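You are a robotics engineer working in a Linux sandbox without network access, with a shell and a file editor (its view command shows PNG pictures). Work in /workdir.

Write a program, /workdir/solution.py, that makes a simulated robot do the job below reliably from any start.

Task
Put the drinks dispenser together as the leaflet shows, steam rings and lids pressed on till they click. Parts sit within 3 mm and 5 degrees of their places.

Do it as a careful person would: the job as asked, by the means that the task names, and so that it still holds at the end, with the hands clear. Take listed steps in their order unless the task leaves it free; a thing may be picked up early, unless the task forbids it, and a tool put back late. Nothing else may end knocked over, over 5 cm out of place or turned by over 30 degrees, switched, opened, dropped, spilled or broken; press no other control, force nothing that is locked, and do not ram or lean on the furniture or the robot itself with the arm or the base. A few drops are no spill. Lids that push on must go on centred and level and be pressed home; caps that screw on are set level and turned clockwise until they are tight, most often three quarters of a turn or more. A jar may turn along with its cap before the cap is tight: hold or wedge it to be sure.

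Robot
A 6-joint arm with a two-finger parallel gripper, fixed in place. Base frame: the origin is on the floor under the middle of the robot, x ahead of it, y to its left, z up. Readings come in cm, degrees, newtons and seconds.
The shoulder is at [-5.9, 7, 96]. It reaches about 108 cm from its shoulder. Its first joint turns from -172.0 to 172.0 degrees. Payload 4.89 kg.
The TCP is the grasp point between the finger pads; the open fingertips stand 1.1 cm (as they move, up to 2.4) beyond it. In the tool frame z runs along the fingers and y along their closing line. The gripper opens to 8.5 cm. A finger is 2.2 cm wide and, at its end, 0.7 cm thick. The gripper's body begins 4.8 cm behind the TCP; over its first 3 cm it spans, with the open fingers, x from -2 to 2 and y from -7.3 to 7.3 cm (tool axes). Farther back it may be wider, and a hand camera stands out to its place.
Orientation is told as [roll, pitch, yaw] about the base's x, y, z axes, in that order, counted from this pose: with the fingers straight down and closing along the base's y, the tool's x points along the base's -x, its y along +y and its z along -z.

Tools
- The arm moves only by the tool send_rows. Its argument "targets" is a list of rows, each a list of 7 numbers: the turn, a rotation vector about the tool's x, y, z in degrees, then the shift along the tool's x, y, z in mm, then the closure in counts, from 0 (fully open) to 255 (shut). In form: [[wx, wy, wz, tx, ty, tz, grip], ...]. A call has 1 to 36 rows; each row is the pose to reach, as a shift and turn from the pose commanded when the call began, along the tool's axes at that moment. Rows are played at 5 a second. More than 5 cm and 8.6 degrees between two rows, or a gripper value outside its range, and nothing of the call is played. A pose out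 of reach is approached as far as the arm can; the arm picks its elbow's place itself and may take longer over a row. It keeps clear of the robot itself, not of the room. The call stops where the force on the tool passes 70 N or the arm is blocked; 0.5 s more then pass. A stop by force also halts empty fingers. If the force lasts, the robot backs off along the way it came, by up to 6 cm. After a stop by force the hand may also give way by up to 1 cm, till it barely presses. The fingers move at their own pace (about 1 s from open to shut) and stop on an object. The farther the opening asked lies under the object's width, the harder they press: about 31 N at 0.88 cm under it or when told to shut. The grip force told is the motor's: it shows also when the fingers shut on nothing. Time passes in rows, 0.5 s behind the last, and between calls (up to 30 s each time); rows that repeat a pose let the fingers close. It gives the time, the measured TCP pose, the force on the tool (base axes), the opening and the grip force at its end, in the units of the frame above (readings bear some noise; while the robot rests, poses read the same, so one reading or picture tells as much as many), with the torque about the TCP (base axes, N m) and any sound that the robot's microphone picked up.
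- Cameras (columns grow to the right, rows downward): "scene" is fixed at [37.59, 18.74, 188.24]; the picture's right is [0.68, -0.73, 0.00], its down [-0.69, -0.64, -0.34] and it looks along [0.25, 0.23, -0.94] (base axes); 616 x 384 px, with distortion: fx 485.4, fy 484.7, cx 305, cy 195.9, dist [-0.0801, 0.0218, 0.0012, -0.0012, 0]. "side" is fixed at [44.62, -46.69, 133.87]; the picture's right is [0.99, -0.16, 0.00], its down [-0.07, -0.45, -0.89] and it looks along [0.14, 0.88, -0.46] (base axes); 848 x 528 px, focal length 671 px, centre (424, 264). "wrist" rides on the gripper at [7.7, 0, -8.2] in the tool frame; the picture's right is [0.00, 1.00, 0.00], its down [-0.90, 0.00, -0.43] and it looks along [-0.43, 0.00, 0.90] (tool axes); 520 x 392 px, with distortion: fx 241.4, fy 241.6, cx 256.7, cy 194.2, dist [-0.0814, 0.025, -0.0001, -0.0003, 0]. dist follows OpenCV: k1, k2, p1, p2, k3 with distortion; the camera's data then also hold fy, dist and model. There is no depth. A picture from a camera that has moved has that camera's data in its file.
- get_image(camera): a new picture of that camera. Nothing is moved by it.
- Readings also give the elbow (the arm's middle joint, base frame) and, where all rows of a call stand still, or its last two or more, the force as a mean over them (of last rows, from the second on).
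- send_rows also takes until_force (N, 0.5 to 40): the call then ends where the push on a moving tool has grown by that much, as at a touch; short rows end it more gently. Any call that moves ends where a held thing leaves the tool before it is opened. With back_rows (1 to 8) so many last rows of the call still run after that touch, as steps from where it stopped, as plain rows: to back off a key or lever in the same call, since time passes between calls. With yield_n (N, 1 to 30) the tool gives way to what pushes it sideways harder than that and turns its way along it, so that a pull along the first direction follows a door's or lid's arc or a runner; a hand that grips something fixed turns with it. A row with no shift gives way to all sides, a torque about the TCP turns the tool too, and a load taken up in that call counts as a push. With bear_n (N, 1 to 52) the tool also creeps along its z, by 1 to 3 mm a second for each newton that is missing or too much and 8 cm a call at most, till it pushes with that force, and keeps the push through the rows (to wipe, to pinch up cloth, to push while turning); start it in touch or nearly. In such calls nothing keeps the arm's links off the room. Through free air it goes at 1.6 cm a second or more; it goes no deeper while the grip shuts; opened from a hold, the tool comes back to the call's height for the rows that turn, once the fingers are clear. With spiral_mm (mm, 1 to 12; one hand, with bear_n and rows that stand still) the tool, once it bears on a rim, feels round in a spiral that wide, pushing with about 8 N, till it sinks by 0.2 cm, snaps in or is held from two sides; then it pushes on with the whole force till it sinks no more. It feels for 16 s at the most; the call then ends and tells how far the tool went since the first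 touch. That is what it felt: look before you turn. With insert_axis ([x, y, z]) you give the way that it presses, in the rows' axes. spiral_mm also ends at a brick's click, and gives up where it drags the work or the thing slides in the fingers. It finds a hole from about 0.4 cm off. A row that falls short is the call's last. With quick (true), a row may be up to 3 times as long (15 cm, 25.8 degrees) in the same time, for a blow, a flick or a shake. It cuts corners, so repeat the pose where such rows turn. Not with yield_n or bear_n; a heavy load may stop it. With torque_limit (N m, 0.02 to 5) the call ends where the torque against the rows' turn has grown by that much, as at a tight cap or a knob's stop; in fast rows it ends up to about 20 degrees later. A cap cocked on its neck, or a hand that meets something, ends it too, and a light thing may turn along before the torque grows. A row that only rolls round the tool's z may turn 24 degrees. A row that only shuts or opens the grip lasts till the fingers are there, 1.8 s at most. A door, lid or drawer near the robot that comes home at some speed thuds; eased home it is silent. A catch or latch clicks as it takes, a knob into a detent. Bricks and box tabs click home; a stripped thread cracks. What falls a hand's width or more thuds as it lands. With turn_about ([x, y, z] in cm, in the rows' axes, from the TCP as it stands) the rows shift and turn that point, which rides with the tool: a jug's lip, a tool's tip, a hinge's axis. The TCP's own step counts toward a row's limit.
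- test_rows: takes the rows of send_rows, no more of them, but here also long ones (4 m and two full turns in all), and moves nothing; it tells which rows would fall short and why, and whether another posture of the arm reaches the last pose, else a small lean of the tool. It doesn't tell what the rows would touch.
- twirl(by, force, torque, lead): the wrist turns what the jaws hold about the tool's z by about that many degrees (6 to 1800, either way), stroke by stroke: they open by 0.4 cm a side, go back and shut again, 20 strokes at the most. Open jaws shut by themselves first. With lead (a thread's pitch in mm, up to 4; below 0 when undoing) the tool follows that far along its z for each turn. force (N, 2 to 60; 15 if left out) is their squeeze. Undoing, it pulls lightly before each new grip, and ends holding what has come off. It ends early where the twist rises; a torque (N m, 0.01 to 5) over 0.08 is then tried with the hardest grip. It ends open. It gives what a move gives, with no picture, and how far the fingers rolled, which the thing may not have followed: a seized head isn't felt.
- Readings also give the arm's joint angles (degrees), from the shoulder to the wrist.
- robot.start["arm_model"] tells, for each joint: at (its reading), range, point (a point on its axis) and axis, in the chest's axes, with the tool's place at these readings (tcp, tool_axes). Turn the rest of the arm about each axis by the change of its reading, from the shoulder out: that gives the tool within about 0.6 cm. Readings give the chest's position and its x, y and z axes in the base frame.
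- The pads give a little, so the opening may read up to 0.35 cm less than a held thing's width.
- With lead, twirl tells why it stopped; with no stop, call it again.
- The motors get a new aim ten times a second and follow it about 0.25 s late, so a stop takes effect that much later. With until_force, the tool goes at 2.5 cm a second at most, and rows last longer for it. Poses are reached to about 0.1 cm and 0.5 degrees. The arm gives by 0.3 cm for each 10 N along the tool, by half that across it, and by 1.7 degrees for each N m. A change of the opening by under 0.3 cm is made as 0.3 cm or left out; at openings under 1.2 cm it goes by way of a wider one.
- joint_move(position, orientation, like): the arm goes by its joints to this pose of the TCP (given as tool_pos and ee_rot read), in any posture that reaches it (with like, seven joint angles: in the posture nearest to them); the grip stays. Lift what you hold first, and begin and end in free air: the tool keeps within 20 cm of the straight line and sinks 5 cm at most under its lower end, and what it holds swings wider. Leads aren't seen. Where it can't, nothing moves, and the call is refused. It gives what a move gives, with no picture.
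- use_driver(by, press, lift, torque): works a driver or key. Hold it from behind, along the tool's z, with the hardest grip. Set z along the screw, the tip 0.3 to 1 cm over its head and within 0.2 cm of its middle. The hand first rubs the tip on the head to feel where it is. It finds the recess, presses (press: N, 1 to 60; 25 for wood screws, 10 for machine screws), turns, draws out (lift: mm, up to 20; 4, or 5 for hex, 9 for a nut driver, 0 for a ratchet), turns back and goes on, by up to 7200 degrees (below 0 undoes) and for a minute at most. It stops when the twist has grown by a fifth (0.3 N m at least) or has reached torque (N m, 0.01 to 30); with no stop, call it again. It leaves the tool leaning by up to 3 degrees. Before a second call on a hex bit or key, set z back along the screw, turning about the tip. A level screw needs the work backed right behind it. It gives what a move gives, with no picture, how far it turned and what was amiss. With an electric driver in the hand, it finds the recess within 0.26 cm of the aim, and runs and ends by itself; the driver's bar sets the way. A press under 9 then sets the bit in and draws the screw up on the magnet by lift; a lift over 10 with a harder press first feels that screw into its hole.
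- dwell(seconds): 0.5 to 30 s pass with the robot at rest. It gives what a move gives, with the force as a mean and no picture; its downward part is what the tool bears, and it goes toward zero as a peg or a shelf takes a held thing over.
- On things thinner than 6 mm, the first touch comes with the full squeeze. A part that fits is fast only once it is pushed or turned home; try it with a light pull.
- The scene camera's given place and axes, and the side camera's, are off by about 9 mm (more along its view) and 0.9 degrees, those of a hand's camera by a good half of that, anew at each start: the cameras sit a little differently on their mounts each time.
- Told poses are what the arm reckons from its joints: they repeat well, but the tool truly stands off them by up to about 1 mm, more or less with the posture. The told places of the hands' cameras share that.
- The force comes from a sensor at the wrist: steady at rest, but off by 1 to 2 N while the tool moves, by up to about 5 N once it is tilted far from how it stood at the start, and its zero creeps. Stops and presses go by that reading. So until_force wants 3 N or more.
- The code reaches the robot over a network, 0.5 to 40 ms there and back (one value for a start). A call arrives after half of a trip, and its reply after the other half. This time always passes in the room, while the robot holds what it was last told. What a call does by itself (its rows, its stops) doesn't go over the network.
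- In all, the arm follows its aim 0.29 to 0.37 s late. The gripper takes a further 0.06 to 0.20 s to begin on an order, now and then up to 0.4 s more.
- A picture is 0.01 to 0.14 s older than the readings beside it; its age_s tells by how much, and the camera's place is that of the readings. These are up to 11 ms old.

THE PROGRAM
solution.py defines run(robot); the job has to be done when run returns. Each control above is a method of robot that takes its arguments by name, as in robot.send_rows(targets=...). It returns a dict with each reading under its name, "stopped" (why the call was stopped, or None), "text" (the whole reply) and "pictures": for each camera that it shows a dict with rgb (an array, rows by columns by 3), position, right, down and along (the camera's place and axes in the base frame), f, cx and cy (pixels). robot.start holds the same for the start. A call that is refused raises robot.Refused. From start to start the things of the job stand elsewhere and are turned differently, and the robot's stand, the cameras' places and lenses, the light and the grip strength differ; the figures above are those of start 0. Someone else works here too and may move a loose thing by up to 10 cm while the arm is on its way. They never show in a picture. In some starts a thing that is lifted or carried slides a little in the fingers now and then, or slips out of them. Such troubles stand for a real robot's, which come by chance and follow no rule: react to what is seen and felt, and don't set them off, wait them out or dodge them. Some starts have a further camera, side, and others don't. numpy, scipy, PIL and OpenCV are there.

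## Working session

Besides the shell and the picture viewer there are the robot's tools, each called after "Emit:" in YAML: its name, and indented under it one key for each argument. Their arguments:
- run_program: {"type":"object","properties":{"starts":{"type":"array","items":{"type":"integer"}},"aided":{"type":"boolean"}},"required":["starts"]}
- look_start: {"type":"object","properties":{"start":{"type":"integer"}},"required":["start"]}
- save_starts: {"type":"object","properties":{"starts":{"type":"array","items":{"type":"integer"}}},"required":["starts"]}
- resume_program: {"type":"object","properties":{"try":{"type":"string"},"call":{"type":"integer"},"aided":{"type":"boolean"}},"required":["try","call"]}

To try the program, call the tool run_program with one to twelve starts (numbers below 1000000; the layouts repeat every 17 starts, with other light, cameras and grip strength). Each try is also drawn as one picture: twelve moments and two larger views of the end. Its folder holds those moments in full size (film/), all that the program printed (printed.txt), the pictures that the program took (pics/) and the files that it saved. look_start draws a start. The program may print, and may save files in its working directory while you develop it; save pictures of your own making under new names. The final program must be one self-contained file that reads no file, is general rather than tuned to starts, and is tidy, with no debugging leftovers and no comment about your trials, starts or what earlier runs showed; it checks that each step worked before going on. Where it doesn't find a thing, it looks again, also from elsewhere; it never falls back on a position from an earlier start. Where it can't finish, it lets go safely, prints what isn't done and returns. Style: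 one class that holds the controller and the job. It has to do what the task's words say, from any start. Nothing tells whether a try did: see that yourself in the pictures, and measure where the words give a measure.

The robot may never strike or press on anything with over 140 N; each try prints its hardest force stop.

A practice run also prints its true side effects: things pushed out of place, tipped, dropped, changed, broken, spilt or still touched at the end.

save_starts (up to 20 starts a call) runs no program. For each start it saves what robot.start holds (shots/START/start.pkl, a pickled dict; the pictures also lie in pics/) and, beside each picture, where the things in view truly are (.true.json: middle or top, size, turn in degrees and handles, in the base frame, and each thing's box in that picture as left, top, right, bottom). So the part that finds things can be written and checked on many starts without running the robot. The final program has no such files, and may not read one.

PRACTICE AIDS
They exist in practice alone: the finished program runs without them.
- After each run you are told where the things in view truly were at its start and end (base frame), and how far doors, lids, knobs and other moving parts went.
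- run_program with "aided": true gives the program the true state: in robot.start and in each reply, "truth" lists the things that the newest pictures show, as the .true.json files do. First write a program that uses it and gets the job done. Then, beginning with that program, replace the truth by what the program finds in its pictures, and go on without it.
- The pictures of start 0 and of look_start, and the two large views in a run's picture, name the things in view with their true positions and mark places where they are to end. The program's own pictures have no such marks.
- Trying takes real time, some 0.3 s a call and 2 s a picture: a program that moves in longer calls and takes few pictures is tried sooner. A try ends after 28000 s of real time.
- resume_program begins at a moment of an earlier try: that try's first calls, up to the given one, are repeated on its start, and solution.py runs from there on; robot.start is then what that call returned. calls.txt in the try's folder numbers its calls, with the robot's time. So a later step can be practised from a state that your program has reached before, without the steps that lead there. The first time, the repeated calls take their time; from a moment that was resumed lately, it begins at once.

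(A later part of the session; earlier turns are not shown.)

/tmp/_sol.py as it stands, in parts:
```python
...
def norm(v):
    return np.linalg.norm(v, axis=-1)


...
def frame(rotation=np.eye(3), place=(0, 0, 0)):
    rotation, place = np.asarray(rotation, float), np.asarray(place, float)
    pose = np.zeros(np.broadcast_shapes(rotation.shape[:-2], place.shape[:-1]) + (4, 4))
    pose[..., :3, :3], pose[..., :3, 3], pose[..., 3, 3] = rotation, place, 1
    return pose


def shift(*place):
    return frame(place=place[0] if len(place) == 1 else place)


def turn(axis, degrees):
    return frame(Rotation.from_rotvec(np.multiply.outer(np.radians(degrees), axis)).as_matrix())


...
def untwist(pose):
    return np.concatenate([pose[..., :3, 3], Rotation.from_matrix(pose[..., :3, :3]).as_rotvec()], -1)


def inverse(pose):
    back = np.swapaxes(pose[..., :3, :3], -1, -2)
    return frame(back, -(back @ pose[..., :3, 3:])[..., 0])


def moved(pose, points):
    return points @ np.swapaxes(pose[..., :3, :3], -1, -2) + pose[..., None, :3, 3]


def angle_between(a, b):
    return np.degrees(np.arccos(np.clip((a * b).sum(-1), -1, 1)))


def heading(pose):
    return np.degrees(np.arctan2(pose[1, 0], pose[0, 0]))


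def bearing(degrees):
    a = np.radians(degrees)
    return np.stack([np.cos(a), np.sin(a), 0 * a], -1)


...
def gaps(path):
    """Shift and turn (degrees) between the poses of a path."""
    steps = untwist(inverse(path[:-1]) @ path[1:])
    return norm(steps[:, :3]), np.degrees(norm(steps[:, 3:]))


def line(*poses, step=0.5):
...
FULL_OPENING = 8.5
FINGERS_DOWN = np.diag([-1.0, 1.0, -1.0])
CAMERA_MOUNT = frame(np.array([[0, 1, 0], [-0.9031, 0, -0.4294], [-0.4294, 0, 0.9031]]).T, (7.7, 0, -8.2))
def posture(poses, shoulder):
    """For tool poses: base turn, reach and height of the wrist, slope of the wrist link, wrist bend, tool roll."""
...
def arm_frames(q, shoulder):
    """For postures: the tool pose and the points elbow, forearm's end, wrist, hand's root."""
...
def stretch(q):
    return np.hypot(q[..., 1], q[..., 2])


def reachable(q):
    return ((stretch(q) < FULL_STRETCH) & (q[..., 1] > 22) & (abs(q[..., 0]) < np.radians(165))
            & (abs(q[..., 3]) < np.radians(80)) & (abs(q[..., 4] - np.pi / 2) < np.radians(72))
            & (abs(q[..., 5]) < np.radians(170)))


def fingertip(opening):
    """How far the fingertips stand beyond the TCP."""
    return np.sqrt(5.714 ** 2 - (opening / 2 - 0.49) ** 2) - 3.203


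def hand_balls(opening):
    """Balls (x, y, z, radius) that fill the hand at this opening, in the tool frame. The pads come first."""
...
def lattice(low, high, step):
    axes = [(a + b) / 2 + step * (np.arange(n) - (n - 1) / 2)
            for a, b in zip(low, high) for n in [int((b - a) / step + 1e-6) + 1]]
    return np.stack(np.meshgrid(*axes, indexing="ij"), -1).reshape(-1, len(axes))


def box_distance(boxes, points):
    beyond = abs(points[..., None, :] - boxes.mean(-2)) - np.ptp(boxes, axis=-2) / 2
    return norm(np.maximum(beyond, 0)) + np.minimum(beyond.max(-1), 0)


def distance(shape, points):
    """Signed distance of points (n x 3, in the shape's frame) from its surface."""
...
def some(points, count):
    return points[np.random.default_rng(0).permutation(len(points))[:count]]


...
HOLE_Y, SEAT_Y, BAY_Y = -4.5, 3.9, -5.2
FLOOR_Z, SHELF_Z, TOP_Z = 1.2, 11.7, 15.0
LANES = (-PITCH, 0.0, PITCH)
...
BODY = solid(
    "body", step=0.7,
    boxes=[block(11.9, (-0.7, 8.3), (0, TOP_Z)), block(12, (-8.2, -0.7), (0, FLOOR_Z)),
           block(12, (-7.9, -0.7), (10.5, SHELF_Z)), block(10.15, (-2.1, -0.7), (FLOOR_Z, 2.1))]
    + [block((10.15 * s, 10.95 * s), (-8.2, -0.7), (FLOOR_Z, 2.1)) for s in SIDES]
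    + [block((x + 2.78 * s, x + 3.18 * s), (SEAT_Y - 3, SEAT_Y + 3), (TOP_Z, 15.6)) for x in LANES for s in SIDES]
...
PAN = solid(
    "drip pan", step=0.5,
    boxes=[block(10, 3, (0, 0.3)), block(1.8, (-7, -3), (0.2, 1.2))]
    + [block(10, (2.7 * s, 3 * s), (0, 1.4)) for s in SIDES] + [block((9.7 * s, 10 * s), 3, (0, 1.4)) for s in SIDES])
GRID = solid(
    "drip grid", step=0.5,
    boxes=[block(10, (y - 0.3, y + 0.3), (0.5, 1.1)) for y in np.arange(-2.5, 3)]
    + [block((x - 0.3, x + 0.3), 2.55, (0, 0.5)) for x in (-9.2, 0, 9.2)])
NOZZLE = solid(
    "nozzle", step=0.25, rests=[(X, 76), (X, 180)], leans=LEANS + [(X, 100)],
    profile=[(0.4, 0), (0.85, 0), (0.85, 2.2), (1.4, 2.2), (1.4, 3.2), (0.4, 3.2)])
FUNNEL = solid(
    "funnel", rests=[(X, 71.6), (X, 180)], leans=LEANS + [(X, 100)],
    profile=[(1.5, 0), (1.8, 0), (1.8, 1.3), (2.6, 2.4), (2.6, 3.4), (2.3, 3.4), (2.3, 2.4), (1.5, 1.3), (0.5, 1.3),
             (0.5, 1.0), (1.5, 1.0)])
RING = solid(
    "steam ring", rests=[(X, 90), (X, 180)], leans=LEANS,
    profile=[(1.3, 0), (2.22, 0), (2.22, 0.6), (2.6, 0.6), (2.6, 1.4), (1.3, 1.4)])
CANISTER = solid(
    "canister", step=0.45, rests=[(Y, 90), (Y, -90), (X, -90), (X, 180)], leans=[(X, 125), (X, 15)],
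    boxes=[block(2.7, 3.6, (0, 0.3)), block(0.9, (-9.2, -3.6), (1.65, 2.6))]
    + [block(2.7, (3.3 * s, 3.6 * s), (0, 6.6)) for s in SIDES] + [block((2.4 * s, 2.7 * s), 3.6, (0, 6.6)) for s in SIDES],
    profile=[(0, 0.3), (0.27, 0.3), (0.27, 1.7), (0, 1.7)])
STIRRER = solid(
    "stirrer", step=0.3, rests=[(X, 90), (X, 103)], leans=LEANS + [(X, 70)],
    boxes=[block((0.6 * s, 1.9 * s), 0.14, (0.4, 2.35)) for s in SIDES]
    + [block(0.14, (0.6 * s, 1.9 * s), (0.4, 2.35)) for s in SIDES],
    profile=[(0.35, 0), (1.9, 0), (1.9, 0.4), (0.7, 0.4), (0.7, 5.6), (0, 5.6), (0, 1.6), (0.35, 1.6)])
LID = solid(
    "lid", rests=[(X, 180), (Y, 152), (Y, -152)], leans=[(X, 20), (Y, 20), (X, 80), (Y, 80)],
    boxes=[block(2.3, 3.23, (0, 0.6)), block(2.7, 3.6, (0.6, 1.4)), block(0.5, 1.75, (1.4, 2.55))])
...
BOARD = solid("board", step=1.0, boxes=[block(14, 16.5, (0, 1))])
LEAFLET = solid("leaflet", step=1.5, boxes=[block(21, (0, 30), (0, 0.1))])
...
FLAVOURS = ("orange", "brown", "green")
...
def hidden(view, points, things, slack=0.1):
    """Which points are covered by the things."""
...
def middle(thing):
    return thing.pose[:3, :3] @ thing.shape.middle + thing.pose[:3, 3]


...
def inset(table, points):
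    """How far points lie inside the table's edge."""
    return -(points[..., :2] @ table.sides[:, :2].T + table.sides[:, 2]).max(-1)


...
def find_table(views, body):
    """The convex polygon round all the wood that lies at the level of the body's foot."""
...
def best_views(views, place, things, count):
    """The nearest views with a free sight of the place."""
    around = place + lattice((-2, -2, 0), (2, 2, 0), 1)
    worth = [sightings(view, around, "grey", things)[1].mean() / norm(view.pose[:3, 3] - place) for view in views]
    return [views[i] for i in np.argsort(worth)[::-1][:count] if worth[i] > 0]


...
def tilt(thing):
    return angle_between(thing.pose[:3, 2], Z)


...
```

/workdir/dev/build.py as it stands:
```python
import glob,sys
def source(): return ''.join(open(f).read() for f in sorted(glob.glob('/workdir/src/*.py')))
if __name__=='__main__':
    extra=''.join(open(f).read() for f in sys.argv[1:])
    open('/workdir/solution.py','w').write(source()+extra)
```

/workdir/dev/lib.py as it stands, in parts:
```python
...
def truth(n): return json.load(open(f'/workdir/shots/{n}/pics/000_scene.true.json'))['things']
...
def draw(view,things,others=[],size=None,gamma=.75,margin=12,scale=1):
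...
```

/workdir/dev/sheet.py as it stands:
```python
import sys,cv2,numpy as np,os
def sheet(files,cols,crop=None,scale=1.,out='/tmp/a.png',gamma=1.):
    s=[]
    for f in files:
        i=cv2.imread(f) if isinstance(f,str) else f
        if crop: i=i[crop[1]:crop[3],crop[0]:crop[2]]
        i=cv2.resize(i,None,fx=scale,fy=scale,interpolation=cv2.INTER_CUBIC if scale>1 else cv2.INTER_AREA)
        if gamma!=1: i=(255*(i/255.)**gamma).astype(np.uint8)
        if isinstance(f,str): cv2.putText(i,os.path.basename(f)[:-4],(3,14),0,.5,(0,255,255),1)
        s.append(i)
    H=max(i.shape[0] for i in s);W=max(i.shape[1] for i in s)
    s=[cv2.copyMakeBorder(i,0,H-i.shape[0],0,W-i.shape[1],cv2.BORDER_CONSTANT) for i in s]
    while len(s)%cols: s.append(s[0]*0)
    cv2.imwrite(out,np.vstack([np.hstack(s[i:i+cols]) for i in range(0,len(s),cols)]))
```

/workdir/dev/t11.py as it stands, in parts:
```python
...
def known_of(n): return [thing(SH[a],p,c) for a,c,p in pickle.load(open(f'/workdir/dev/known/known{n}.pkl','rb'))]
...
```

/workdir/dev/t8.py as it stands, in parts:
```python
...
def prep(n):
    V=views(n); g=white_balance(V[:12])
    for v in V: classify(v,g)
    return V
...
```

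```bash
cd /workdir; cat > src/d_planning.py <<'E'


# ---------------------------------------------------------------- grips and ways

PICK_PLAY, RELEASE_PLAY = 1.1, 0.7
BACK_OFF = 6.0
ROOMY = 2.5


def give_grips(shape, spins, *kinds):
    """Notes the shape's grips: tool poses in its frame, by kind and by the spins that leave the shape the same.

    A kind is a width, places (x, y), heights of the pads' lowest corner, and headings and tilts of the tool.
    """
    poses, widths, costs = [], [], []
    for width, places, lows, headings, tilts, cost in kinds:
        balls = hand_balls(width + 0.2)
        for place, low, yaw, lean in product(places, lows, headings, tilts):
            aside, a = 0.55 * np.clip(lean / 35, -1, 1), np.radians(lean)
            height = low + 0.45 * max(np.cos(a), 0) + (1.1 - abs(aside)) * abs(np.sin(a))
            pose = (shift(*place, height) @ turn(Z, yaw) @ turn(Y, lean) @ FINGER_FRAME
                    @ shift(aside, 0, 0.45 - fingertip(width)))
            swept = moved(pose @ frame(place=np.outer((0, -1, -2, -4), Z)), balls[:, :3])
            if (distance(shape, swept.reshape(-1, 3)).reshape(4, -1) - balls[:, 3]).min() > 0.03:
                poses.append(pose)
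                widths.append(width)
                costs.append(cost + 0.3 * lows.index(low) + abs(lean) / 90)
    shape.spins = turn(Z, np.arange(spins) * 360 / spins)
    shape.grips, shape.widths, shape.costs = shape.spins @ np.array(poses)[:, None], np.array(widths), np.array(costs)


FINGER_FRAME = frame(FINGERS_DOWN)
CENTRE, BOTH_WAYS, CROSSWAYS = [(0, 0)], (0, 180), (90, 270)
ANY_TILT, SOME_TILT = range(-135, 136, 15), (0, 10, -10, 20, -20, 32, -32, 45, -45)
give_grips(PAN, 1, (3.6, [(0, -5.8), (0, -5.0)], (0.2,), CROSSWAYS, SOME_TILT, 0))
give_grips(GRID, 2, (5.6, [(8.8, 0)], (0.3,), (0,), (42, 50, 58), 0), (5.6, [(-8.8, 0)], (0.3,), (0,), (-42, -50, -58), 0),
           (5.6, [(0, 0), (4, 0), (-4, 0), (8, 0), (-8, 0)], (0.25,), (0,), SOME_TILT, 0.5))
give_grips(NOZZLE, 24, (2.8, CENTRE, (2.3, 1.9), (0,), ANY_TILT, 0), (1.7, CENTRE, (0.5,), (0,), ANY_TILT, 1))
give_grips(FUNNEL, 24, (5.2, CENTRE, (2.0, 2.4), (0,), ANY_TILT, 0), (3.6, CENTRE, (0.0,), (0,), ANY_TILT, 1))
give_grips(RING, 24, (5.2, CENTRE, (0.65, 0.3), (0,), ANY_TILT, 0))
give_grips(CANISTER, 1, (5.4, [(0, 0), (0, 2), (0, -2)], (5.0, 3.0), CROSSWAYS, ANY_TILT, 0),
           (7.2, [(0, 0)], (5.0, 3.0), BOTH_WAYS, ANY_TILT, 0.3))
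give_grips(STIRRER, 24, (1.4, CENTRE, (4.2, 4.6, 3.4), (0,), ANY_TILT, 0), (3.8, CENTRE, (0.1,), (0,), ANY_TILT, 1.5))
give_grips(LID, 2, (1.0, CENTRE, (1.55,), (90,), SOME_TILT, 0), (3.5, CENTRE, (1.55,), (0,), SOME_TILT, 0.3),
           (5.4, CENTRE, (0.65,), (90,), ANY_TILT, 0.6), (7.2, CENTRE, (0.65,), (0,), ANY_TILT, 0.9))


def free_space(room, points, radii, things):
    """For each set of balls, its least gap from the table and the things; what is roomy isn't measured closely."""
    gap = points[..., 2] - radii - room.table.level
    radii = np.broadcast_to(radii, gap.shape)
    for thing in things if gap.size else ():
        near = norm(points - middle(thing)) < thing.shape.radius + radii + ROOMY
        local, size = moved(inverse(thing.pose), points[near]), radii[near]
        found = box_distance(thing.shape.bounds[None], local)[:, 0] - size
        close = found < ROOMY
        found[close] = distance(thing.shape, local[close]) - size[close]
        gap[near] = np.minimum(gap[near], found)
    return gap.min(-1, initial=ROOMY)


def clearance(room, poses, opening, things, load=None):
    """For each tool pose, the least gap that hand, arm and load (points in the tool frame) leave."""
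    balls = hand_balls(opening)
    if load is not None:
        balls = np.concatenate([balls, np.column_stack([load, np.zeros(len(load))])])
    _, *joints = arm_frames(posture(poses, room.shoulder), room.shoulder)
    links = [a + share * (b - a) for a, b, count in zip(joints, joints[1:], (8, 3, 3)) for share in np.linspace(0, 1, count)]
    return np.minimum(free_space(room, moved(poses, balls[:, :3]), balls[:, 3], things),
                      free_space(room, np.stack(links, 1), 5.5, things))


def awkwardness(room, poses):
    """A cost for each tool pose: infinite out of reach, and rising with lean and stretch."""
    q, lean = posture(poses, room.shoulder), angle_between(poses[..., :3, 2], -Z)
    cost = (lean / 35) ** 2 + 0.25 * np.maximum(stretch(q) - 76, 0) + 2 * np.maximum(abs(q[..., 5]) - 2.4, 0)
    return np.where(reachable(q) & (lean < 66), cost, np.inf)


def grip_costs(room, shape, way, play, things, wanted=True):
    """The cost of each grip for leading a thing along a way of poses, with the hand coming or going at the last."""
    held = way[:, None, None] @ shape.grips
    free = held[-1] @ frame(place=np.outer((0, -1, -2.5, -BACK_OFF), Z))[:, None, None]
    cost = np.where(wanted, np.max([awkwardness(room, poses) for poses in (held[0], held[-1], free[-1])], 0), np.inf)
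    gap = np.full(cost.shape, ROOMY)
    for width in np.unique(shape.widths):
        for poses, opening in [(p, min(width + play, FULL_OPENING)) for p in free] + [(p, width) for p in held[::-1]]:
            left = np.isfinite(cost) & (gap > 0.05) & (shape.widths == width)[:, None]
            gap[left] = np.minimum(gap[left], clearance(room, poses[left], opening, things))
    return np.where(gap > 0.05, cost + 4 * np.maximum(0.7 - gap, 0) + 0.3 * (ROOMY - gap), np.inf)


def rising(pose):
    """The way straight down to a pose."""
    return frame(place=np.outer((4, 2, 0.8, 0), Z)) @ pose


def parking_places(room, shape, things, rests, count):
    """Poses at rest on free parts of the table that are easy to reach."""
    spots = lattice((*room.table.low, room.table.level), (*room.table.high, room.table.level), 3)
    reach = norm(spots[:, :2] - room.shoulder[:2])
    gap = inset(room.table, spots) - 2
    for thing in things:
        footprint = moved(inverse(thing.pose), spots + np.multiply.outer((0.5, 8, 16), Z)[:, None])
        gap = np.minimum(gap, box_distance(thing.shape.bounds[None], footprint)[..., 0].min(0) + 1.5 * (thing.shape is BOARD))
    body = next(thing for thing in things if thing.shape is BODY)
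    merit = (np.minimum(gap - shape.radius, 6) - 0.3 * np.maximum(abs(reach - 66) - 8, 0)
             - 0.04 * norm(spots - middle(body)))
    merit[gap < shape.radius + 2] = -np.inf
    places = []
    while len(places) < count * len(rests) and np.isfinite(merit.max()):
        spot = spots[merit.argmax()]
        merit[norm(spots - spot) < 15] = -np.inf
        places.append([shift(spot - moved(pose, shape.rim)[:, 2].min() * Z) @ pose
                       for rest in rests for yaw in ([0] if shape.round and abs(rest[2, 2]) > 0.99 else range(0, 360, 30))
                       for pose in [turn(Z, yaw) @ rest @ shift(-shape.middle)]])
    return sum(places[:count], [])


def choose_move(room, part, way, things, barred=()):
    """The next move that brings the part nearer to the end of its way: straight there, or to a parking place.

    Gives the grip (tool pose in the part's frame), its width, the way to take and whether that is the final one.
    """
    shape = part.shape
    start = grip_costs(room, shape, rising(part.pose), PICK_PLAY, things) + shape.costs[:, None]
    for pose in barred:
        apart = untwist((inverse(pose) @ part.pose @ shape.grips).reshape(-1, 4, 4)).reshape(*start.shape, 6)
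        start[(norm(apart[..., :3]) < 1.5) & (norm(apart[..., 3:]) < 0.4)] += 4
    ways, costs = [way], [grip_costs(room, shape, way, RELEASE_PLAY, things)]
    totals, ahead = np.array([(start.min(1) + costs[0].min(1)).min()]), np.zeros(1)
    for rests in (shape.rests[:1], shape.rests[1:]):
        if totals.min() < 9 or not np.isfinite(start.min() + costs[0].min()):
            break
        for place in parking_places(room, shape, things, rests, 2):
            ways.append(rising(place))
            costs.append(grip_costs(room, shape, ways[-1], PICK_PLAY, things))
        best = np.array(costs).min(2)
        steps = (best[:, None] + best + shape.costs).min(2) + 5
        ahead = np.concatenate([[0], steps[1:, 0]])
        ahead = np.minimum(ahead, (steps + ahead).min(1))
        totals = (start.min(1) + best).min(1) + ahead
        if np.isfinite(totals.min()):
            break
    if not np.isfinite(totals.min()):
        return None
    goal = totals.argmin()
    kind = (start.min(1) + costs[goal].min(1)).argmin()
    rolls = [posture(pose @ shape.grips[kind], room.shoulder)[:, 5] for pose in (part.pose, ways[goal][-1])]
    pairs = start[kind][:, None] + costs[goal][kind] + 0.1 * abs(rolls[0][:, None] - rolls[1])
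    if shape is STIRRER and goal == 0:
        pairs += 3 * (np.subtract.outer(np.arange(24), np.arange(24)) % 6 > 0)
    first, last = np.unravel_index(pairs.argmin(), pairs.shape)
    return SimpleNamespace(grip=shape.grips[kind, first], width=shape.widths[kind], final=goal == 0, cost=totals.min(),
                           spin=shape.spins[last] @ inverse(shape.spins[first]), way=ways[goal])


def route(room, start, end, opening, things, load=None):
    """The legs of a free way between two tool poses, as low as it may be, or None."""
    ends = posture(np.array([start, end]), room.shoulder)
    heights = np.array([start[2, 3], end[2, 3]])
    best, best_margin = None, -np.inf
    for level, draw_in in [(0, 0)] + [(heights.min() + rise, draw_in) for draw_in in (0, 14) for rise in (4, 8, 13, 18, 24, 31, 39)]:
        vias = ends.copy()
        vias[:, 2] += np.maximum(level - heights, 0)
        vias[:, 1] = np.minimum(vias[:, 1] - draw_in, np.sqrt(np.maximum(stretch(ends).clip(79) ** 2 - vias[:, 2] ** 2, 0)))
        vias[:, 1] = np.maximum(vias[:, 1], np.minimum(ends[:, 1], 30))
        stops = [ends[0], vias[0], vias[1], ends[1]]
        legs = [arm_frames(np.linspace(a, b, 100), room.shoulder)[0] for a, b in zip(stops, stops[1:]) if norm(a - b) > 1e-6]
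        if not legs:
            return []
        path = np.concatenate(legs)
        travel = np.concatenate([[0], np.cumsum(np.dot((1, 0.15), gaps(path)))])
        kept = np.searchsorted(travel, np.linspace(0, travel[-1], int(travel[-1] / 1.2) + 2)).clip(0, len(path) - 1)
        gap, travel = clearance(room, path[kept], opening, things, load), travel[kept]
        needed = np.minimum(gap[0] + 0.15 * travel, gap[-1] + 0.15 * (travel[-1] - travel)).clip(None, ROOMY) - 0.3
        margin = (gap - needed).min()
        if margin >= 0:
            return legs
        if margin > best_margin and gap.min() > min(0.6, gap[0], gap[-1]) - 0.1:
            best, best_margin = legs, margin
    return best


def viewpoints(room, start, place, away, count, things):
    """Free tool poses that look at the place from sides as different as may be, in a handy order."""
    azimuth, elevation = np.array(list(product(range(0, 360, 20), (82, 68, 54, 42)))).T
    level, up = bearing(azimuth), np.radians(elevation)[:, None]
    rays = np.cos(up) * level + np.sin(up) * Z
    ahead = -np.cos(up - 0.2) * level - np.sin(up - 0.2) * Z
    right = np.cross(level, Z)
    poses = frame(np.stack([right, np.cross(ahead, right), ahead], -1), place + away * rays) @ inverse(CAMERA_MOUNT)
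    cost = 0.3 * awkwardness(room, poses)
    cost[clearance(room, poses, FULL_OPENING, things) < 2] = np.inf
    around = place + lattice((-1.5, -1.5, 0), (1.5, 1.5, 0), 1.5)
    tall = [thing for thing in things if thing.shape in (BODY, LEAFLET, CANISTER) and norm(middle(thing) - place) > 3]
    for i in np.flatnonzero(np.isfinite(cost)):
        cost[i] += 4 * hidden(SimpleNamespace(pose=poses[i] @ CAMERA_MOUNT), around, tall).mean()
    rolls, roll, chosen = posture(poses, room.shoulder)[:, 5], posture(start, room.shoulder)[5], []
    apart = np.full(len(poses), 90.0)
    while len(chosen) < count and np.isfinite(cost.min()):
        chosen.append(np.argmin(cost + np.maximum(45 - apart, 0) / 12 + abs(rolls - roll) / count))
        cost[chosen[-1]], apart = np.inf, np.minimum(apart, angle_between(rays, rays[chosen[-1]]))
    chosen.sort(key=lambda i: rolls[i])
    return poses[chosen[::-1] if chosen and abs(rolls[chosen[-1]] - roll) < abs(rolls[chosen[0]] - roll) else chosen]


# ---------------------------------------------------------------- the leaflet's steps

def steps(colours):
    """The steps in order: a part, its colour, and its way home as places in the body's frame."""
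    def step(shape, colour, *places, drop=0.0, press=False):
        return SimpleNamespace(shape=shape, colour=colour, places=np.array(places, float), drop=drop, press=press,
                               part=None, done=False)

    def lowered(shape, colour, x, y, z, depth, **more):
        return step(shape, colour, (x, y, z + depth + 2.5), (x, y, z + depth + 0.4), (x, y, z), **more)

    front, seats = [(x, HOLE_Y) for x in LANES], [(x, SEAT_Y) for x in LANES]
    return ([step(PAN, "grey", (0, BAY_Y - 8, FLOOR_Z + 2.4), (0, BAY_Y - 1, FLOOR_Z + 1.4), (0, BAY_Y - 1, FLOOR_Z),
                  (0, BAY_Y, FLOOR_Z)),
             step(GRID, "grey", (0, BAY_Y - 9, 4.6), (0, BAY_Y - 1.3, 4.0), (0, BAY_Y - 1.3, 2.7))]
            + [lowered(NOZZLE, "red", *at, SHELF_Z - 2.2, 2.2, drop=0.6) for at in front]
            + [lowered(FUNNEL, "white", *at, SHELF_Z, 1.0) for at in front]
            + [lowered(RING, "blue", *at, SHELF_Z + 2.8, 0.6, press=True) for at in front]
            + [lowered(CANISTER, colour, *at, TOP_Z, 0.8) for colour, at in zip(colours, seats)]
            + [lowered(STIRRER, "white", *at, TOP_Z + 0.3, 6.3, drop=0.5) for at in seats]
            + [lowered(LID, colour, *at, TOP_Z + 6, 0.6, press=True) for colour, at in zip(colours, seats)])
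E
cd dev; cat > p1.py <<'E'
from t11 import *
import copy
def world(n):
    K=known_of(n); V=prep(n); R=SimpleNamespace(table=find_table(V,K[0]),shoulder=np.array([6,0,96.])); return R,K
def tp(R,T):
    q=posture(T,R.shoulder); return f'l{angle_between(T[:3,2],-Z):.0f}'+(f's{stretch(q):.0f}' if stretch(q)>78 else '')
if __name__=='__main__':
  for n in map(int,sys.argv[1:]):
    R,K=world(n); body=K[0]; out=''; t00=time.time(); placed=[]
    for st in steps(FLAVOURS):
        cands=[t for t in K if t.shape is st.shape and t.colour==st.colour and not any(t is p for p in placed)]
        if not cands: out+=f' {st.shape.name}:NONE'; continue
        part=cands[0]; placed.append(part); others=[t for t in K if t is not part]
        way=line(*(body.pose@frame(place=st.places+np.outer(np.arange(len(st.places))==len(st.places)-1,st.drop*Z))),step=1.5)
        out+=f' {st.shape.name.split()[-1][:3]}:'; t0=time.time()
        for k in range(4):
            m=choose_move(R,part,way,others)
            if m is None:
                a=grip_costs(R,part.shape,rising(part.pose),PICK_PLAY,others).min(); b=grip_costs(R,part.shape,way,RELEASE_PLAY,others).min()
                out+='FAIL'+('pick' if not np.isfinite(a) else '')+('put' if not np.isfinite(b) else ''); break
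            load=moved(inverse(m.grip),some(part.shape.rim,120))
            r=route(R,rising(part.pose)[0]@m.grip,m.way[0]@m.spin@m.grip,m.width,others,load)
            out+=f'{m.cost:.0f}'+(f"({tp(R,part.pose@m.grip)}>{tp(R,m.way[-1]@m.spin@m.grip)})" if m.cost>6 else '')+('' if r else 'NOROUTE')+('' if m.final else 'P')
            part.pose=m.way[-1]@m.spin
            if m.final: break
        part.pose=body.pose@shift(st.places[-1]) if st.shape is not GRID else body.pose@shift(0,BAY_Y,2.1)
    print(n,f'{time.time()-t00:.0f}s',out,flush=True)
E
cat > par.sh <<'E'
export OMP_NUM_THREADS=1 OPENBLAS_NUM_THREADS=1; (python $1 0 1 2 3 4 5 6 7 8 > /tmp/o1 2>&1 &  python $1 9 10 11 12 13 14 15 16 > /tmp/o2 2>&1; wait); cat /tmp/o1 /tmp/o2
E
time python -c "
from lib import *
for s in (PAN,GRID,NOZZLE,FUNNEL,RING,CANISTER,STIRRER,LID): print(s.name,s.grips.shape,np.unique(s.widths,return_counts=True))"; python p1.py 0
```

```text
drip pan (36, 1, 4, 4) (array([3.6]), array([36]))
drip grid (51, 2, 4, 4) (array([5.6]), array([51]))
nozzle (38, 24, 4, 4) (array([2.8]), array([38]))
funnel (38, 24, 4, 4) (array([5.2]), array([38]))
steam ring (38, 24, 4, 4) (array([5.2]), array([38]))
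canister (232, 1, 4, 4) (array([5.4, 7.2]), array([164,  68]))
stirrer (76, 24, 4, 4) (array([1.4, 3.8]), array([57, 19]))
lid (56, 2, 4, 4) (array([1. , 3.5, 5.4, 7.2]), array([ 9,  9, 19, 19]))
0 26s  pan:3 gri:FAILput noz:1 noz:1 noz:1 fun:0 fun:1 fun:1 rin:4 rin:4 rin:4 can:0 can:1 can:1 sti:1 sti:1 sti:15(l13>l0)P6(l45>l45) lid:1 lid:1 lid:1
real	0m0.757s
user	0m0.917s
sys	0m0.036s
```

```bash
cd /workdir; sed -i 's/(1.7, CENTRE, (0.5,), (0,), ANY_TILT, 1)/(1.7, CENTRE, (0.3, -0.4, -1.0), (0,), ANY_TILT, 1)/; s/(3.6, CENTRE, (0.0,), (0,), ANY_TILT, 1)/(3.6, CENTRE, (-0.3, -1.0), (0,), ANY_TILT, 1)/' src/d_planning.py; cd dev; cat > p2.py <<'E'
from p1 import *
n=int(sys.argv[1]); R,K=world(n); body=K[0]; st=steps(FLAVOURS)[1]
pan=[t for t in K if t.shape is PAN][0]; pan.pose=body.pose@shift(0,BAY_Y,FLOOR_Z)
way=line(*(body.pose@frame(place=st.places)),step=1.5); others=[t for t in K if t.shape is not GRID]
for c in range(6):
  for s in range(2):
    T=way@GRID.grips[c,s]; T=np.concatenate([T,T[-1:]@shift(0,0,-6)])
    g=[(t.shape.name,clearance(R,T,6.3,[t])) for t in others]
    print(c,s,awkwardness(R,T[[0,-2,-1]]),[(a,b.min().round(2),b.argmin()) for a,b in g if b.min()<.5])
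E
python p2.py 0
```

```text
0 0 [1.44 1.44 1.44] [('body', np.float64(-1.01), np.int64(3))]
0 1 [1.44 1.44 1.44] [('body', np.float64(-1.01), np.int64(3))]
1 0 [2.04 2.04 2.56] [('body', np.float64(-0.65), np.int64(6))]
1 1 [2.04 2.04 2.04] [('body', np.float64(-0.65), np.int64(6))]
2 0 [2.75 3.04 3.87] [('body', np.float64(-0.36), np.int64(6))]
2 1 [2.75 2.75 2.75] [('body', np.float64(-0.36), np.int64(7))]
3 0 [1.44 1.44 1.44] [('body', np.float64(-1.01), np.int64(3))]
3 1 [1.62 1.49 1.56] [('body', np.float64(-1.01), np.int64(3))]
4 0 [2.04 2.04 2.04] [('body', np.float64(-0.65), np.int64(6))]
4 1 [2.4  2.28 2.87] [('body', np.float64(-0.65), np.int64(6))]
5 0 [2.75 2.75 2.75] [('body', np.float64(-0.36), np.int64(7)), ('board', np.float64(0.4), np.int64(7))]
5 1 [3.3  3.49 4.39] [('body', np.float64(-0.36), np.int64(6)), ('funnel', np.float64(-0.12), np.int64(1)), ('funnel', np.float64(0.22), np.int64(0)), ('board', np.float64(0.4), np.int64(7))]
```

```bash
cd /workdir/dev; cat > p3.py <<'E'
from p1 import *
st=steps(FLAVOURS)[1]; way=line(*(frame(place=st.places)),step=1.5); B=hand_balls(6.3)
for c in (0,1,2):
    P=moved(way@GRID.grips[c,0],B[:,:3]); d=distance(BODY,P.reshape(-1,3)).reshape(len(way),-1)-B[:,3]
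    for i in np.argsort(d.min(0))[:4]: print(c,B[i],P[d[:,i].argmin(),i],d[:,i].min().round(2))
E
python p3.py
```

```text
0 [ 1.15  3.03 -4.31  0.7 ] [11.48 -7.32 10.81] -1.01
0 [ 0.55  5.84 -4.46  0.75] [12.02 -7.08 10.72] -0.73
0 [ 0.55  5.7  -3.25  0.75] [11.21 -0.8   9.32] -0.65
0 [ 0.7   5.7  -3.25  0.7 ] [11.1  -0.8   9.42] -0.6
1 [ 0.55  5.7  -3.25  0.75] [11.78 -0.8   8.95] -0.65
1 [ 0.7   5.7  -3.25  0.7 ] [11.69 -0.8   9.07] -0.6
1 [ 1.15  3.03 -4.31  0.7 ] [12.22 -7.32 10.4 ] -0.46
1 [-0.55  5.7  -3.25  0.75] [12.49 -0.8   8.11] -0.15
2 [ 0.7   5.7  -3.25  0.7 ] [12.22 -0.8   8.62] -0.36
2 [ 0.55  5.7  -3.25  0.75] [12.3  -0.8   8.49] -0.33
2 [-0.55  5.7  -3.25  0.75] [12.89 -0.8   7.56] 0.24
2 [ 0.7   4.8  -2.92  0.7 ] [11.95 -1.7   8.45] 0.3
```

```bash
cd /workdir; python - <<'E'
p='src/d_planning.py'; s=open(p).read()
s=s.replace('(5.6, [(8.8, 0)], (0.3,), (0,), (42, 50, 58), 0), (5.6, [(-8.8, 0)], (0.3,), (0,), (-42, -50, -58), 0),','(5.6, [(9.2, 0)], (0.25,), (0,), (52, 58, 64), 0),')
s=s.replace('(0, BAY_Y - 1.3, 4.0), (0, BAY_Y - 1.3, 2.7)','(0, BAY_Y - 2.1, 3.7), (0, BAY_Y - 2.1, 2.7)').replace('(0, BAY_Y - 9, 4.6)','(0, BAY_Y - 9, 4.2)')
open(p,'w').write(s)
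E
cd dev; python p3.py; time bash par.sh p1.py
```

```text
0 [ 0.55  5.7  -3.25  0.75] [12.32 -1.6   8.49] 0.24
0 [ 0.7   5.7  -3.25  0.7 ] [12.23 -1.6   8.61] 0.26
0 [ 1.15  3.03 -4.31  0.7 ] [12.79 -7.03  9.82] 0.34
0 [-0.55  5.7  -3.25  0.75] [13.   -1.6   7.63] 0.67
1 [ 0.7   5.7  -3.25  0.7 ] [12.62 -1.6   8.27] 0.46
1 [ 0.55  5.7  -3.25  0.75] [12.7  -1.6   8.14] 0.46
1 [-0.55  5.7  -3.25  0.75] [13.29 -1.6   7.21] 0.9
1 [ 1.15  3.03 -4.31  0.7 ] [13.29 -7.03  9.42] 0.99
2 [ 0.7   5.7  -3.25  0.7 ] [12.98 -1.6   7.88] 0.71
2 [ 0.55  5.7  -3.25  0.75] [13.05 -1.6   7.74] 0.71
2 [-0.55  5.7  -3.25  0.75] [13.53 -1.6   6.75] 1.11
2 [-0.7   5.7  -3.25  0.7 ] [13.6  -1.6   6.62] 1.22
0 28s  pan:3 gri:21(l0>l0)P10(l52>l52) noz:1 noz:1 noz:1 fun:0 fun:1 fun:1 rin:4 rin:4 rin:4 can:0 can:1 can:1 sti:1 sti:1 sti:15(l13>l0)P6(l45>l45) lid:1 lid:1 lid:1
1 21s  pan:3 gri:21(l10>l10)P10(l52>l52) noz:2 noz:14(l14>l29)P5 noz:1 fun:0 fun:1 fun:1 rin:4 rin:4 rin:4 can:1 can:1 can:2 sti:1 sti:1 sti:1 lid:1 lid:1 lid:1
2 15s  pan:FAILput gri:22(l10>l10)P11(l52>l52)NOROUTE noz:1 noz:1 noz:1 fun:0 fun:1 fun:2 rin:4 rin:4 rin:4 can:1 can:2 can:8(l15>l15s80)P1 sti:0 sti:1 stirrer:NONE lid:1 lid:1 lid:2
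3 14s  pan:3 gri:FAILput noz:1 noz:1 noz:1 fun:0 fun:1 fun:1 rin:4 rin:4 rin:4 can:0 can:0 can:1 sti:0 sti:0 sti:0 lid:1 lid:1 lid:1
4 25s  pan:4 gri:FAILput noz:2 noz:20(l46s80>l44s79)P6(l16s80>l60) noz:17(l29>l29s79)NOROUTEP6(l16s80>l60) fun:1 fun:1 fun:1 rin:4 rin:4 rin:4 can:2 can:2 can:3 sti:1 sti:0 sti:16(l8>l21)P6(l45>l45) lid:1 lid:1 lid:1
5 18s  pan:FAILput gri:21(l0>l0)P11(l52>l52)NOROUTE noz:1 noz:6(l16s79>l60) noz:1 fun:0 fun:1 fun:1 rin:4 rin:4 rin:4 can:0 can:0 can:0 sti:0 sti:0 sti:0 lid:1 lid:1 lid:1
6 18s  pan:3 gri:FAILput noz:1 noz:20(l45>l59)P5 noz:1 fun:0 fun:1 fun:1 rin:4 rin:4 rin:4 can:0 can:0 can:1 sti:1 sti:0 sti:1 lid:1 lid:1 lid:1
7 21s  pan:3 gri:23(l20>l20s80)P10(l52>l52) noz:1 noz:1 noz:17(l47>l29)NOROUTEP5 fun:0 fun:1 fun:1 rin:4 rin:4 rin:4 can:1 can:1 can:2 sti:1 sti:1 sti:1 lid:1 lid:1 lid:1
8 17s  pan:3 gri:20(l0>l0)P10(l52>l52) noz:1 noz:1 noz:1 fun:0 fun:1 fun:4 rin:4 rin:4 rin:4 can:0 can:0 can:0 sti:0 sti:0 sti:1 lid:1 lid:1 lid:1
9 16s  pan:5 gri:22(l10>l10)P11(l52>l52) noz:1 noz:1 noz:FAILpick fun:0 fun:1 fun:1 rin:4 rin:4 rin:4 can:0 can:1 can:2 sti:1 sti:0 sti:1 lid:1 lid:1 lid:1
10 13s  pan:3 gri:FAILpick noz:1 noz:1 noz:1 fun:0 fun:1 fun:1 rin:4 rin:4 rin:4 can:0 can:1 can:2 sti:1 sti:1 sti:1 lid:1 lid:1 lid:1
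11 16s  pan:FAILput gri:10(l52>l52) noz:1 noz:1 noz:1 fun:0 fun:1 fun:1 rin:4 rin:4 rin:4 can:0 can:1 can:2 sti:1 sti:0 sti:0 lid:1 lid:1 lid:1
12 17s  pan:3 gri:21(l10>l10)P10(l52>l52) noz:1 noz:1 noz:6 fun:0 fun:1 fun:1 rin:4 rin:4 rin:4 can:0 can:0 can:0 sti:0 sti:0 sti:0 lid:1 lid:1 lid:1
13 15s  pan:3 gri:21(l0>l0)P10(l52>l52) noz:1 noz:1 noz:2 fun:0 fun:1 fun:3 rin:4 rin:4 rin:7(l3s80>l15) can:0 can:1 can:1 sti:1 sti:1 sti:1 lid:1 lid:1 lid:1
14 17s  pan:3 gri:20(l0>l0)P10(l52>l52) noz:1 noz:1 noz:1 fun:0 fun:1 fun:1 rin:4 rin:4 rin:4 can:0 can:0 can:0 sti:0 sti:0 sti:0 lid:1 lid:1 lid:1
15 13s  pan:FAILput gri:FAILput noz:3 noz:2 noz:1 fun:2 fun:2 fun:1 rin:5 rin:5 rin:4 can:11(l30>l30s80)P3 can:6 can:11(l30>l30s80)P3 sti:2 sti:1 sti:1 lid:1 lid:1 lid:1
16 14s  pan:3 gri:FAILpick noz:3 noz:1 noz:FAILpick fun:0 fun:1 fun:1 rin:4 rin:4 rin:4 can:0 can:0 can:0 sti:0 sti:0 sti:0 lid:1 lid:1 lid:1
real	3m0.998s
user	5m2.191s
sys	0m1.556s
```

```bash
cd /workdir/dev; cat > p4.py <<'E'
from p1 import *
import os
def W(n):
    f=f'known/room{n}.pkl'
    if not os.path.exists(f): pickle.dump(world(n)[0],open(f,'wb'))
    return pickle.load(open(f,'rb')),known_of(n)
COL=dict(grey=(120,120,120),white=(255,255,255),blue=(255,80,0),brown=(40,60,110),red=(0,0,255),orange=(0,150,255),green=(0,200,0),board=(70,130,170),paper=(230,230,230))
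def top(R,K,S=5,balls=(),title=''):
    b=K[0].pose[:3,3]; a=np.degrees(np.arctan2(b[1],b[0]-6)); L=[t for t in K if t.shape is LEAFLET]; a=heading(L[0].pose)+90 if L else a
    F=turn(Z,90-a)@shift(-6,0,0); c=moved(F,b[None])[0]; w,h=int(100*S),int(70*S)
    def px(P): P=moved(F,P); return np.int32(np.c_[(P[:,0]-c[0]+55)*S,(c[1]+35-P[:,1])*S])
    im=np.zeros((h,w,3),np.uint8); g=lattice((*R.table.low,74),(*R.table.high,74),.8/S); u=px(g[inset(R.table,g)>0]); u=u[(u>=0).all(1)&(u<(w,h)).all(1)]; im[u[:,1],u[:,0]]=(150,200,210)
    for t in sorted(K,key=lambda t:(t.shape is not BOARD,middle(t)[2])):
        for p in sorted(t.shape.pieces,key=lambda p:p[:,2].max()):
            H=cv2.convexHull(px(moved(t.pose,p))); cv2.fillConvexPoly(im,H,COL.get(t.colour or 'grey')); 
            if not t.shape.round: cv2.polylines(im,[H],True,(30,30,30))
    for r in (60,80,92): cv2.polylines(im,[px(R.shoulder+r*bearing(np.arange(361)))],False,(200,0,200))
    cv2.putText(im,title,(3,16),0,.6,(0,0,255),2); return im
def why(R,shape,way,play,others,classes=None):
    out=[]
    for c in classes or range(len(shape.grips)):
        for s in range(len(shape.spins)):
            T=way@shape.grips[c,s]; T=np.concatenate([T,T[-1:]@frame(place=np.outer((-1,-2.5,-6),Z))])
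            if angle_between(T[0,:3,2],-Z)>66: continue
            q=posture(T,R.shoulder); aw=awkwardness(R,T).max()
            g=[('table',clearance(R,T,shape.widths[c]+play,[]).min())]+[(t.shape.name,clearance(R,T,shape.widths[c]+play,[t]).min()) for t in others if norm(middle(t)-way[-1,:3,3])<40]
            g=[(a,round(float(b),2)) for a,b in g if b<.06 and (a=='table' or g[0][1]>b)]
            out.append((sum(.5-b for a,b in g)+max(0,stretch(q).max()-81.4)/3+(not np.isfinite(aw))*.3,c,s,f'st{stretch(q).max():.0f} bend{np.degrees(q[-1,4]):.0f} slope{np.degrees(q[-1,3]):.0f} roll{np.degrees(q[-1,5]):.0f}',g))
    for o in sorted(out)[:3]: print('   ',*o[1:])
if __name__=='__main__':
  ims=[]
  for n in (2,3,4,5,6,9,10,11,15,16):
    R,K=W(n); ims.append(top(R,K,title=str(n))); body=K[0]
    for st in steps(FLAVOURS)[:2]:
        part=[t for t in K if t.shape is st.shape][0]; others=[t for t in K if t is not part]; way=line(*(body.pose@frame(place=st.places)),step=1.5)
        for nm,wy,pl in (('pick',rising(part.pose),PICK_PLAY),('put',way,RELEASE_PLAY)):
            if not np.isfinite(grip_costs(R,st.shape,wy,pl,others).min()): print(n,st.shape.name,nm); why(R,st.shape,wy,pl,others)
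        part.pose=body.pose@shift(st.places[-1])
  sheet(ims,3)
E
python p4.py
```

```text
2 drip pan put
    20 0 st80 bend81 slope-5 roll-121 [('nozzle', -0.71)]
    28 0 st80 bend81 slope-5 roll59 [('nozzle', -0.71)]
    0 0 st78 bend90 slope0 roll-118 [('nozzle', -0.8)]
3 drip grid put
    0 0 st29 bend66 slope48 roll160 []
    1 0 st29 bend63 slope53 roll161 []
    2 0 st30 bend59 slope59 roll163 []
4 drip grid put
    0 0 st42 bend79 slope51 roll171 []
    1 0 st42 bend78 slope57 roll172 []
    2 0 st42 bend76 slope63 roll173 []
5 drip pan put
    28 0 st78 bend93 slope-10 roll-18 [('leaflet', -0.13)]
    27 0 st73 bend90 slope0 roll-19 [('body', -0.65)]
    9 0 st74 bend90 slope0 roll-19 [('body', 0.06), ('leaflet', -0.3)]
6 drip grid put
    0 0 st45 bend102 slope51 roll-170 [('stirrer', -0.21)]
    47 1 st46 bend100 slope44 roll10 [('body', -0.52)]
    1 0 st45 bend104 slope57 roll-171 [('stirrer', -0.43)]
10 drip grid pick
    12 0 st71 bend90 slope0 roll-123 [('board', -0.47)]
    12 1 st74 bend90 slope0 roll53 [('board', -0.47)]
    13 0 st69 bend99 slope5 roll-120 [('board', -0.47)]
11 drip pan put
    24 0 st38 bend100 slope31 roll16 [('stirrer', -0.68)]
    32 0 st38 bend100 slope31 roll-164 [('stirrer', -0.68)]
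    22 0 st41 bend96 slope19 roll16 [('stirrer', -0.69)]
15 drip pan put
    23 0 st83 bend75 slope28 roll154 [('body', -3.16)]
    21 0 st87 bend81 slope18 roll153 [('body', -2.04)]
    5 0 st84 bend75 slope29 roll154 [('body', -2.98), ('leaflet', -0.02)]
15 drip grid put
    37 0 st87 bend134 slope8 roll-101 [('body', -0.52), ('canister', 0.03)]
    0 0 st87 bend142 slope7 roll-99 [('canister', -1.19)]
    35 0 st87 bend121 slope7 roll-103 [('body', -1.72)]
16 drip grid pick
    12 0 st69 bend90 slope-0 roll-128 [('board', -0.47)]
    12 1 st73 bend90 slope-0 roll47 [('board', -0.47)]
    13 0 st66 bend98 slope6 roll-125 [('board', -0.47)]
```

View /tmp/a.png

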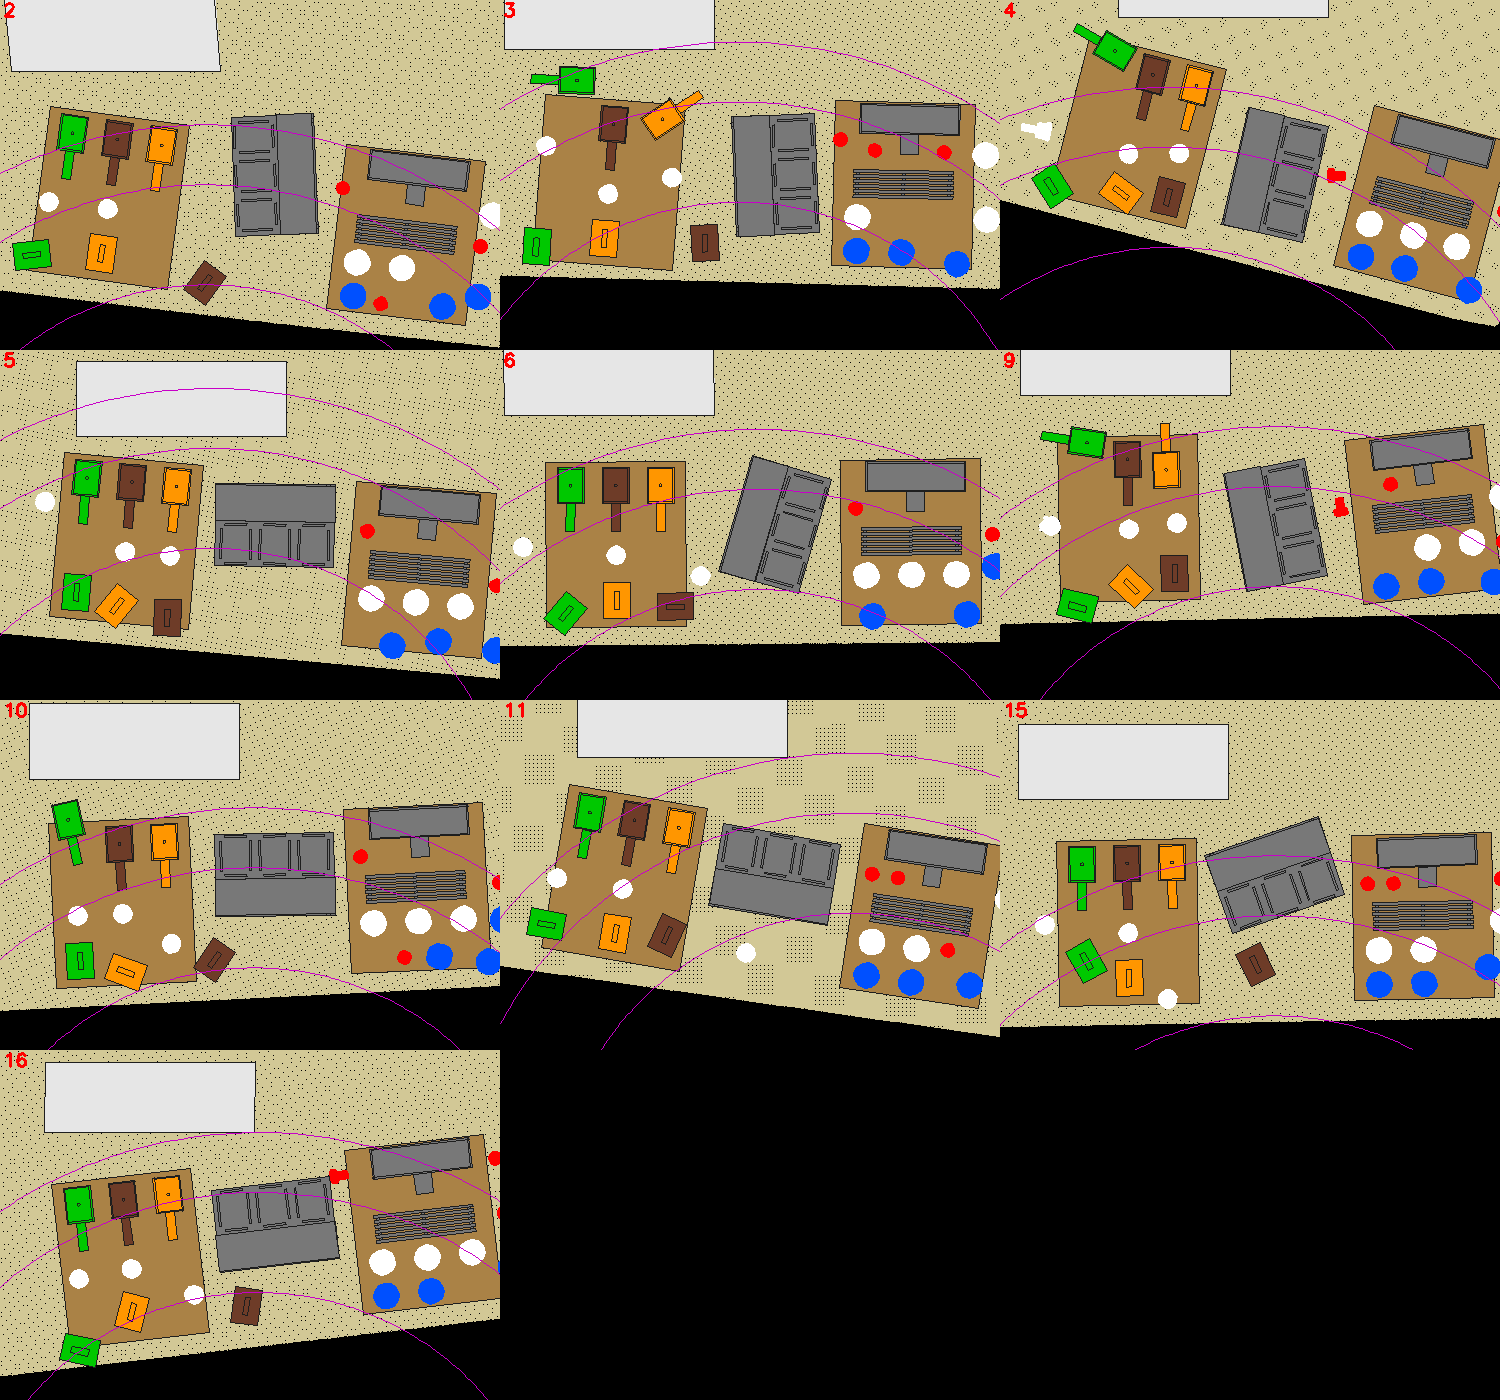

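```bash
cd /workdir/dev; cat > p5.py <<'E'
from p4 import *
ims=[]
for n in (16,9,4,7):
    R,K=W(n); V=prep(n); N=[t for t in K if t.shape is NOZZLE and tilt(t)>20]; t=min(N,key=lambda t:norm(middle(t)-middle(K[0])))
    print(n,pp(inverse(K[0].pose)@t.pose),moved(inverse(K[0].pose),middle(t)[None]),[(moved(inverse(K[0].pose),np.array([x['centre']]))[0],x['tilt']) for x in truth(n) if 'nozzle' in x['name'] and x['tilt']>10])
    ims+=[draw(v,[t],[K[0]],300,margin=70) for v in best_views(V,middle(t),[K[0]],3)]
sheet(ims,6)
E
python p5.py
```

```text
16 [ 15.49   8.34   0.83  75.99   0.07 -89.02] [[13.94  8.31  1.21]] [(array([13.76,  8.28,  1.2 ]), 76)]
9 [-2.65 13.63  0.84 76.   -0.15 85.9 ] [[-1.1  13.52  1.22]] [(array([-1.08, 13.51,  1.27]), 77)]
4 [-2.86 13.59  0.83 76.03  0.59 12.58] [[-2.52 12.07  1.22]] [(array([-2.46, 11.94,  1.16]), 77), (array([-12.14,  47.45,   1.18]), 77)]
7 [ 15.33  -2.25   0.55  59.38  -1.18 -93.89] [[13.96 -2.14  1.37]] [(array([13.84, -2.2 ,  1.55]), 55)]
```

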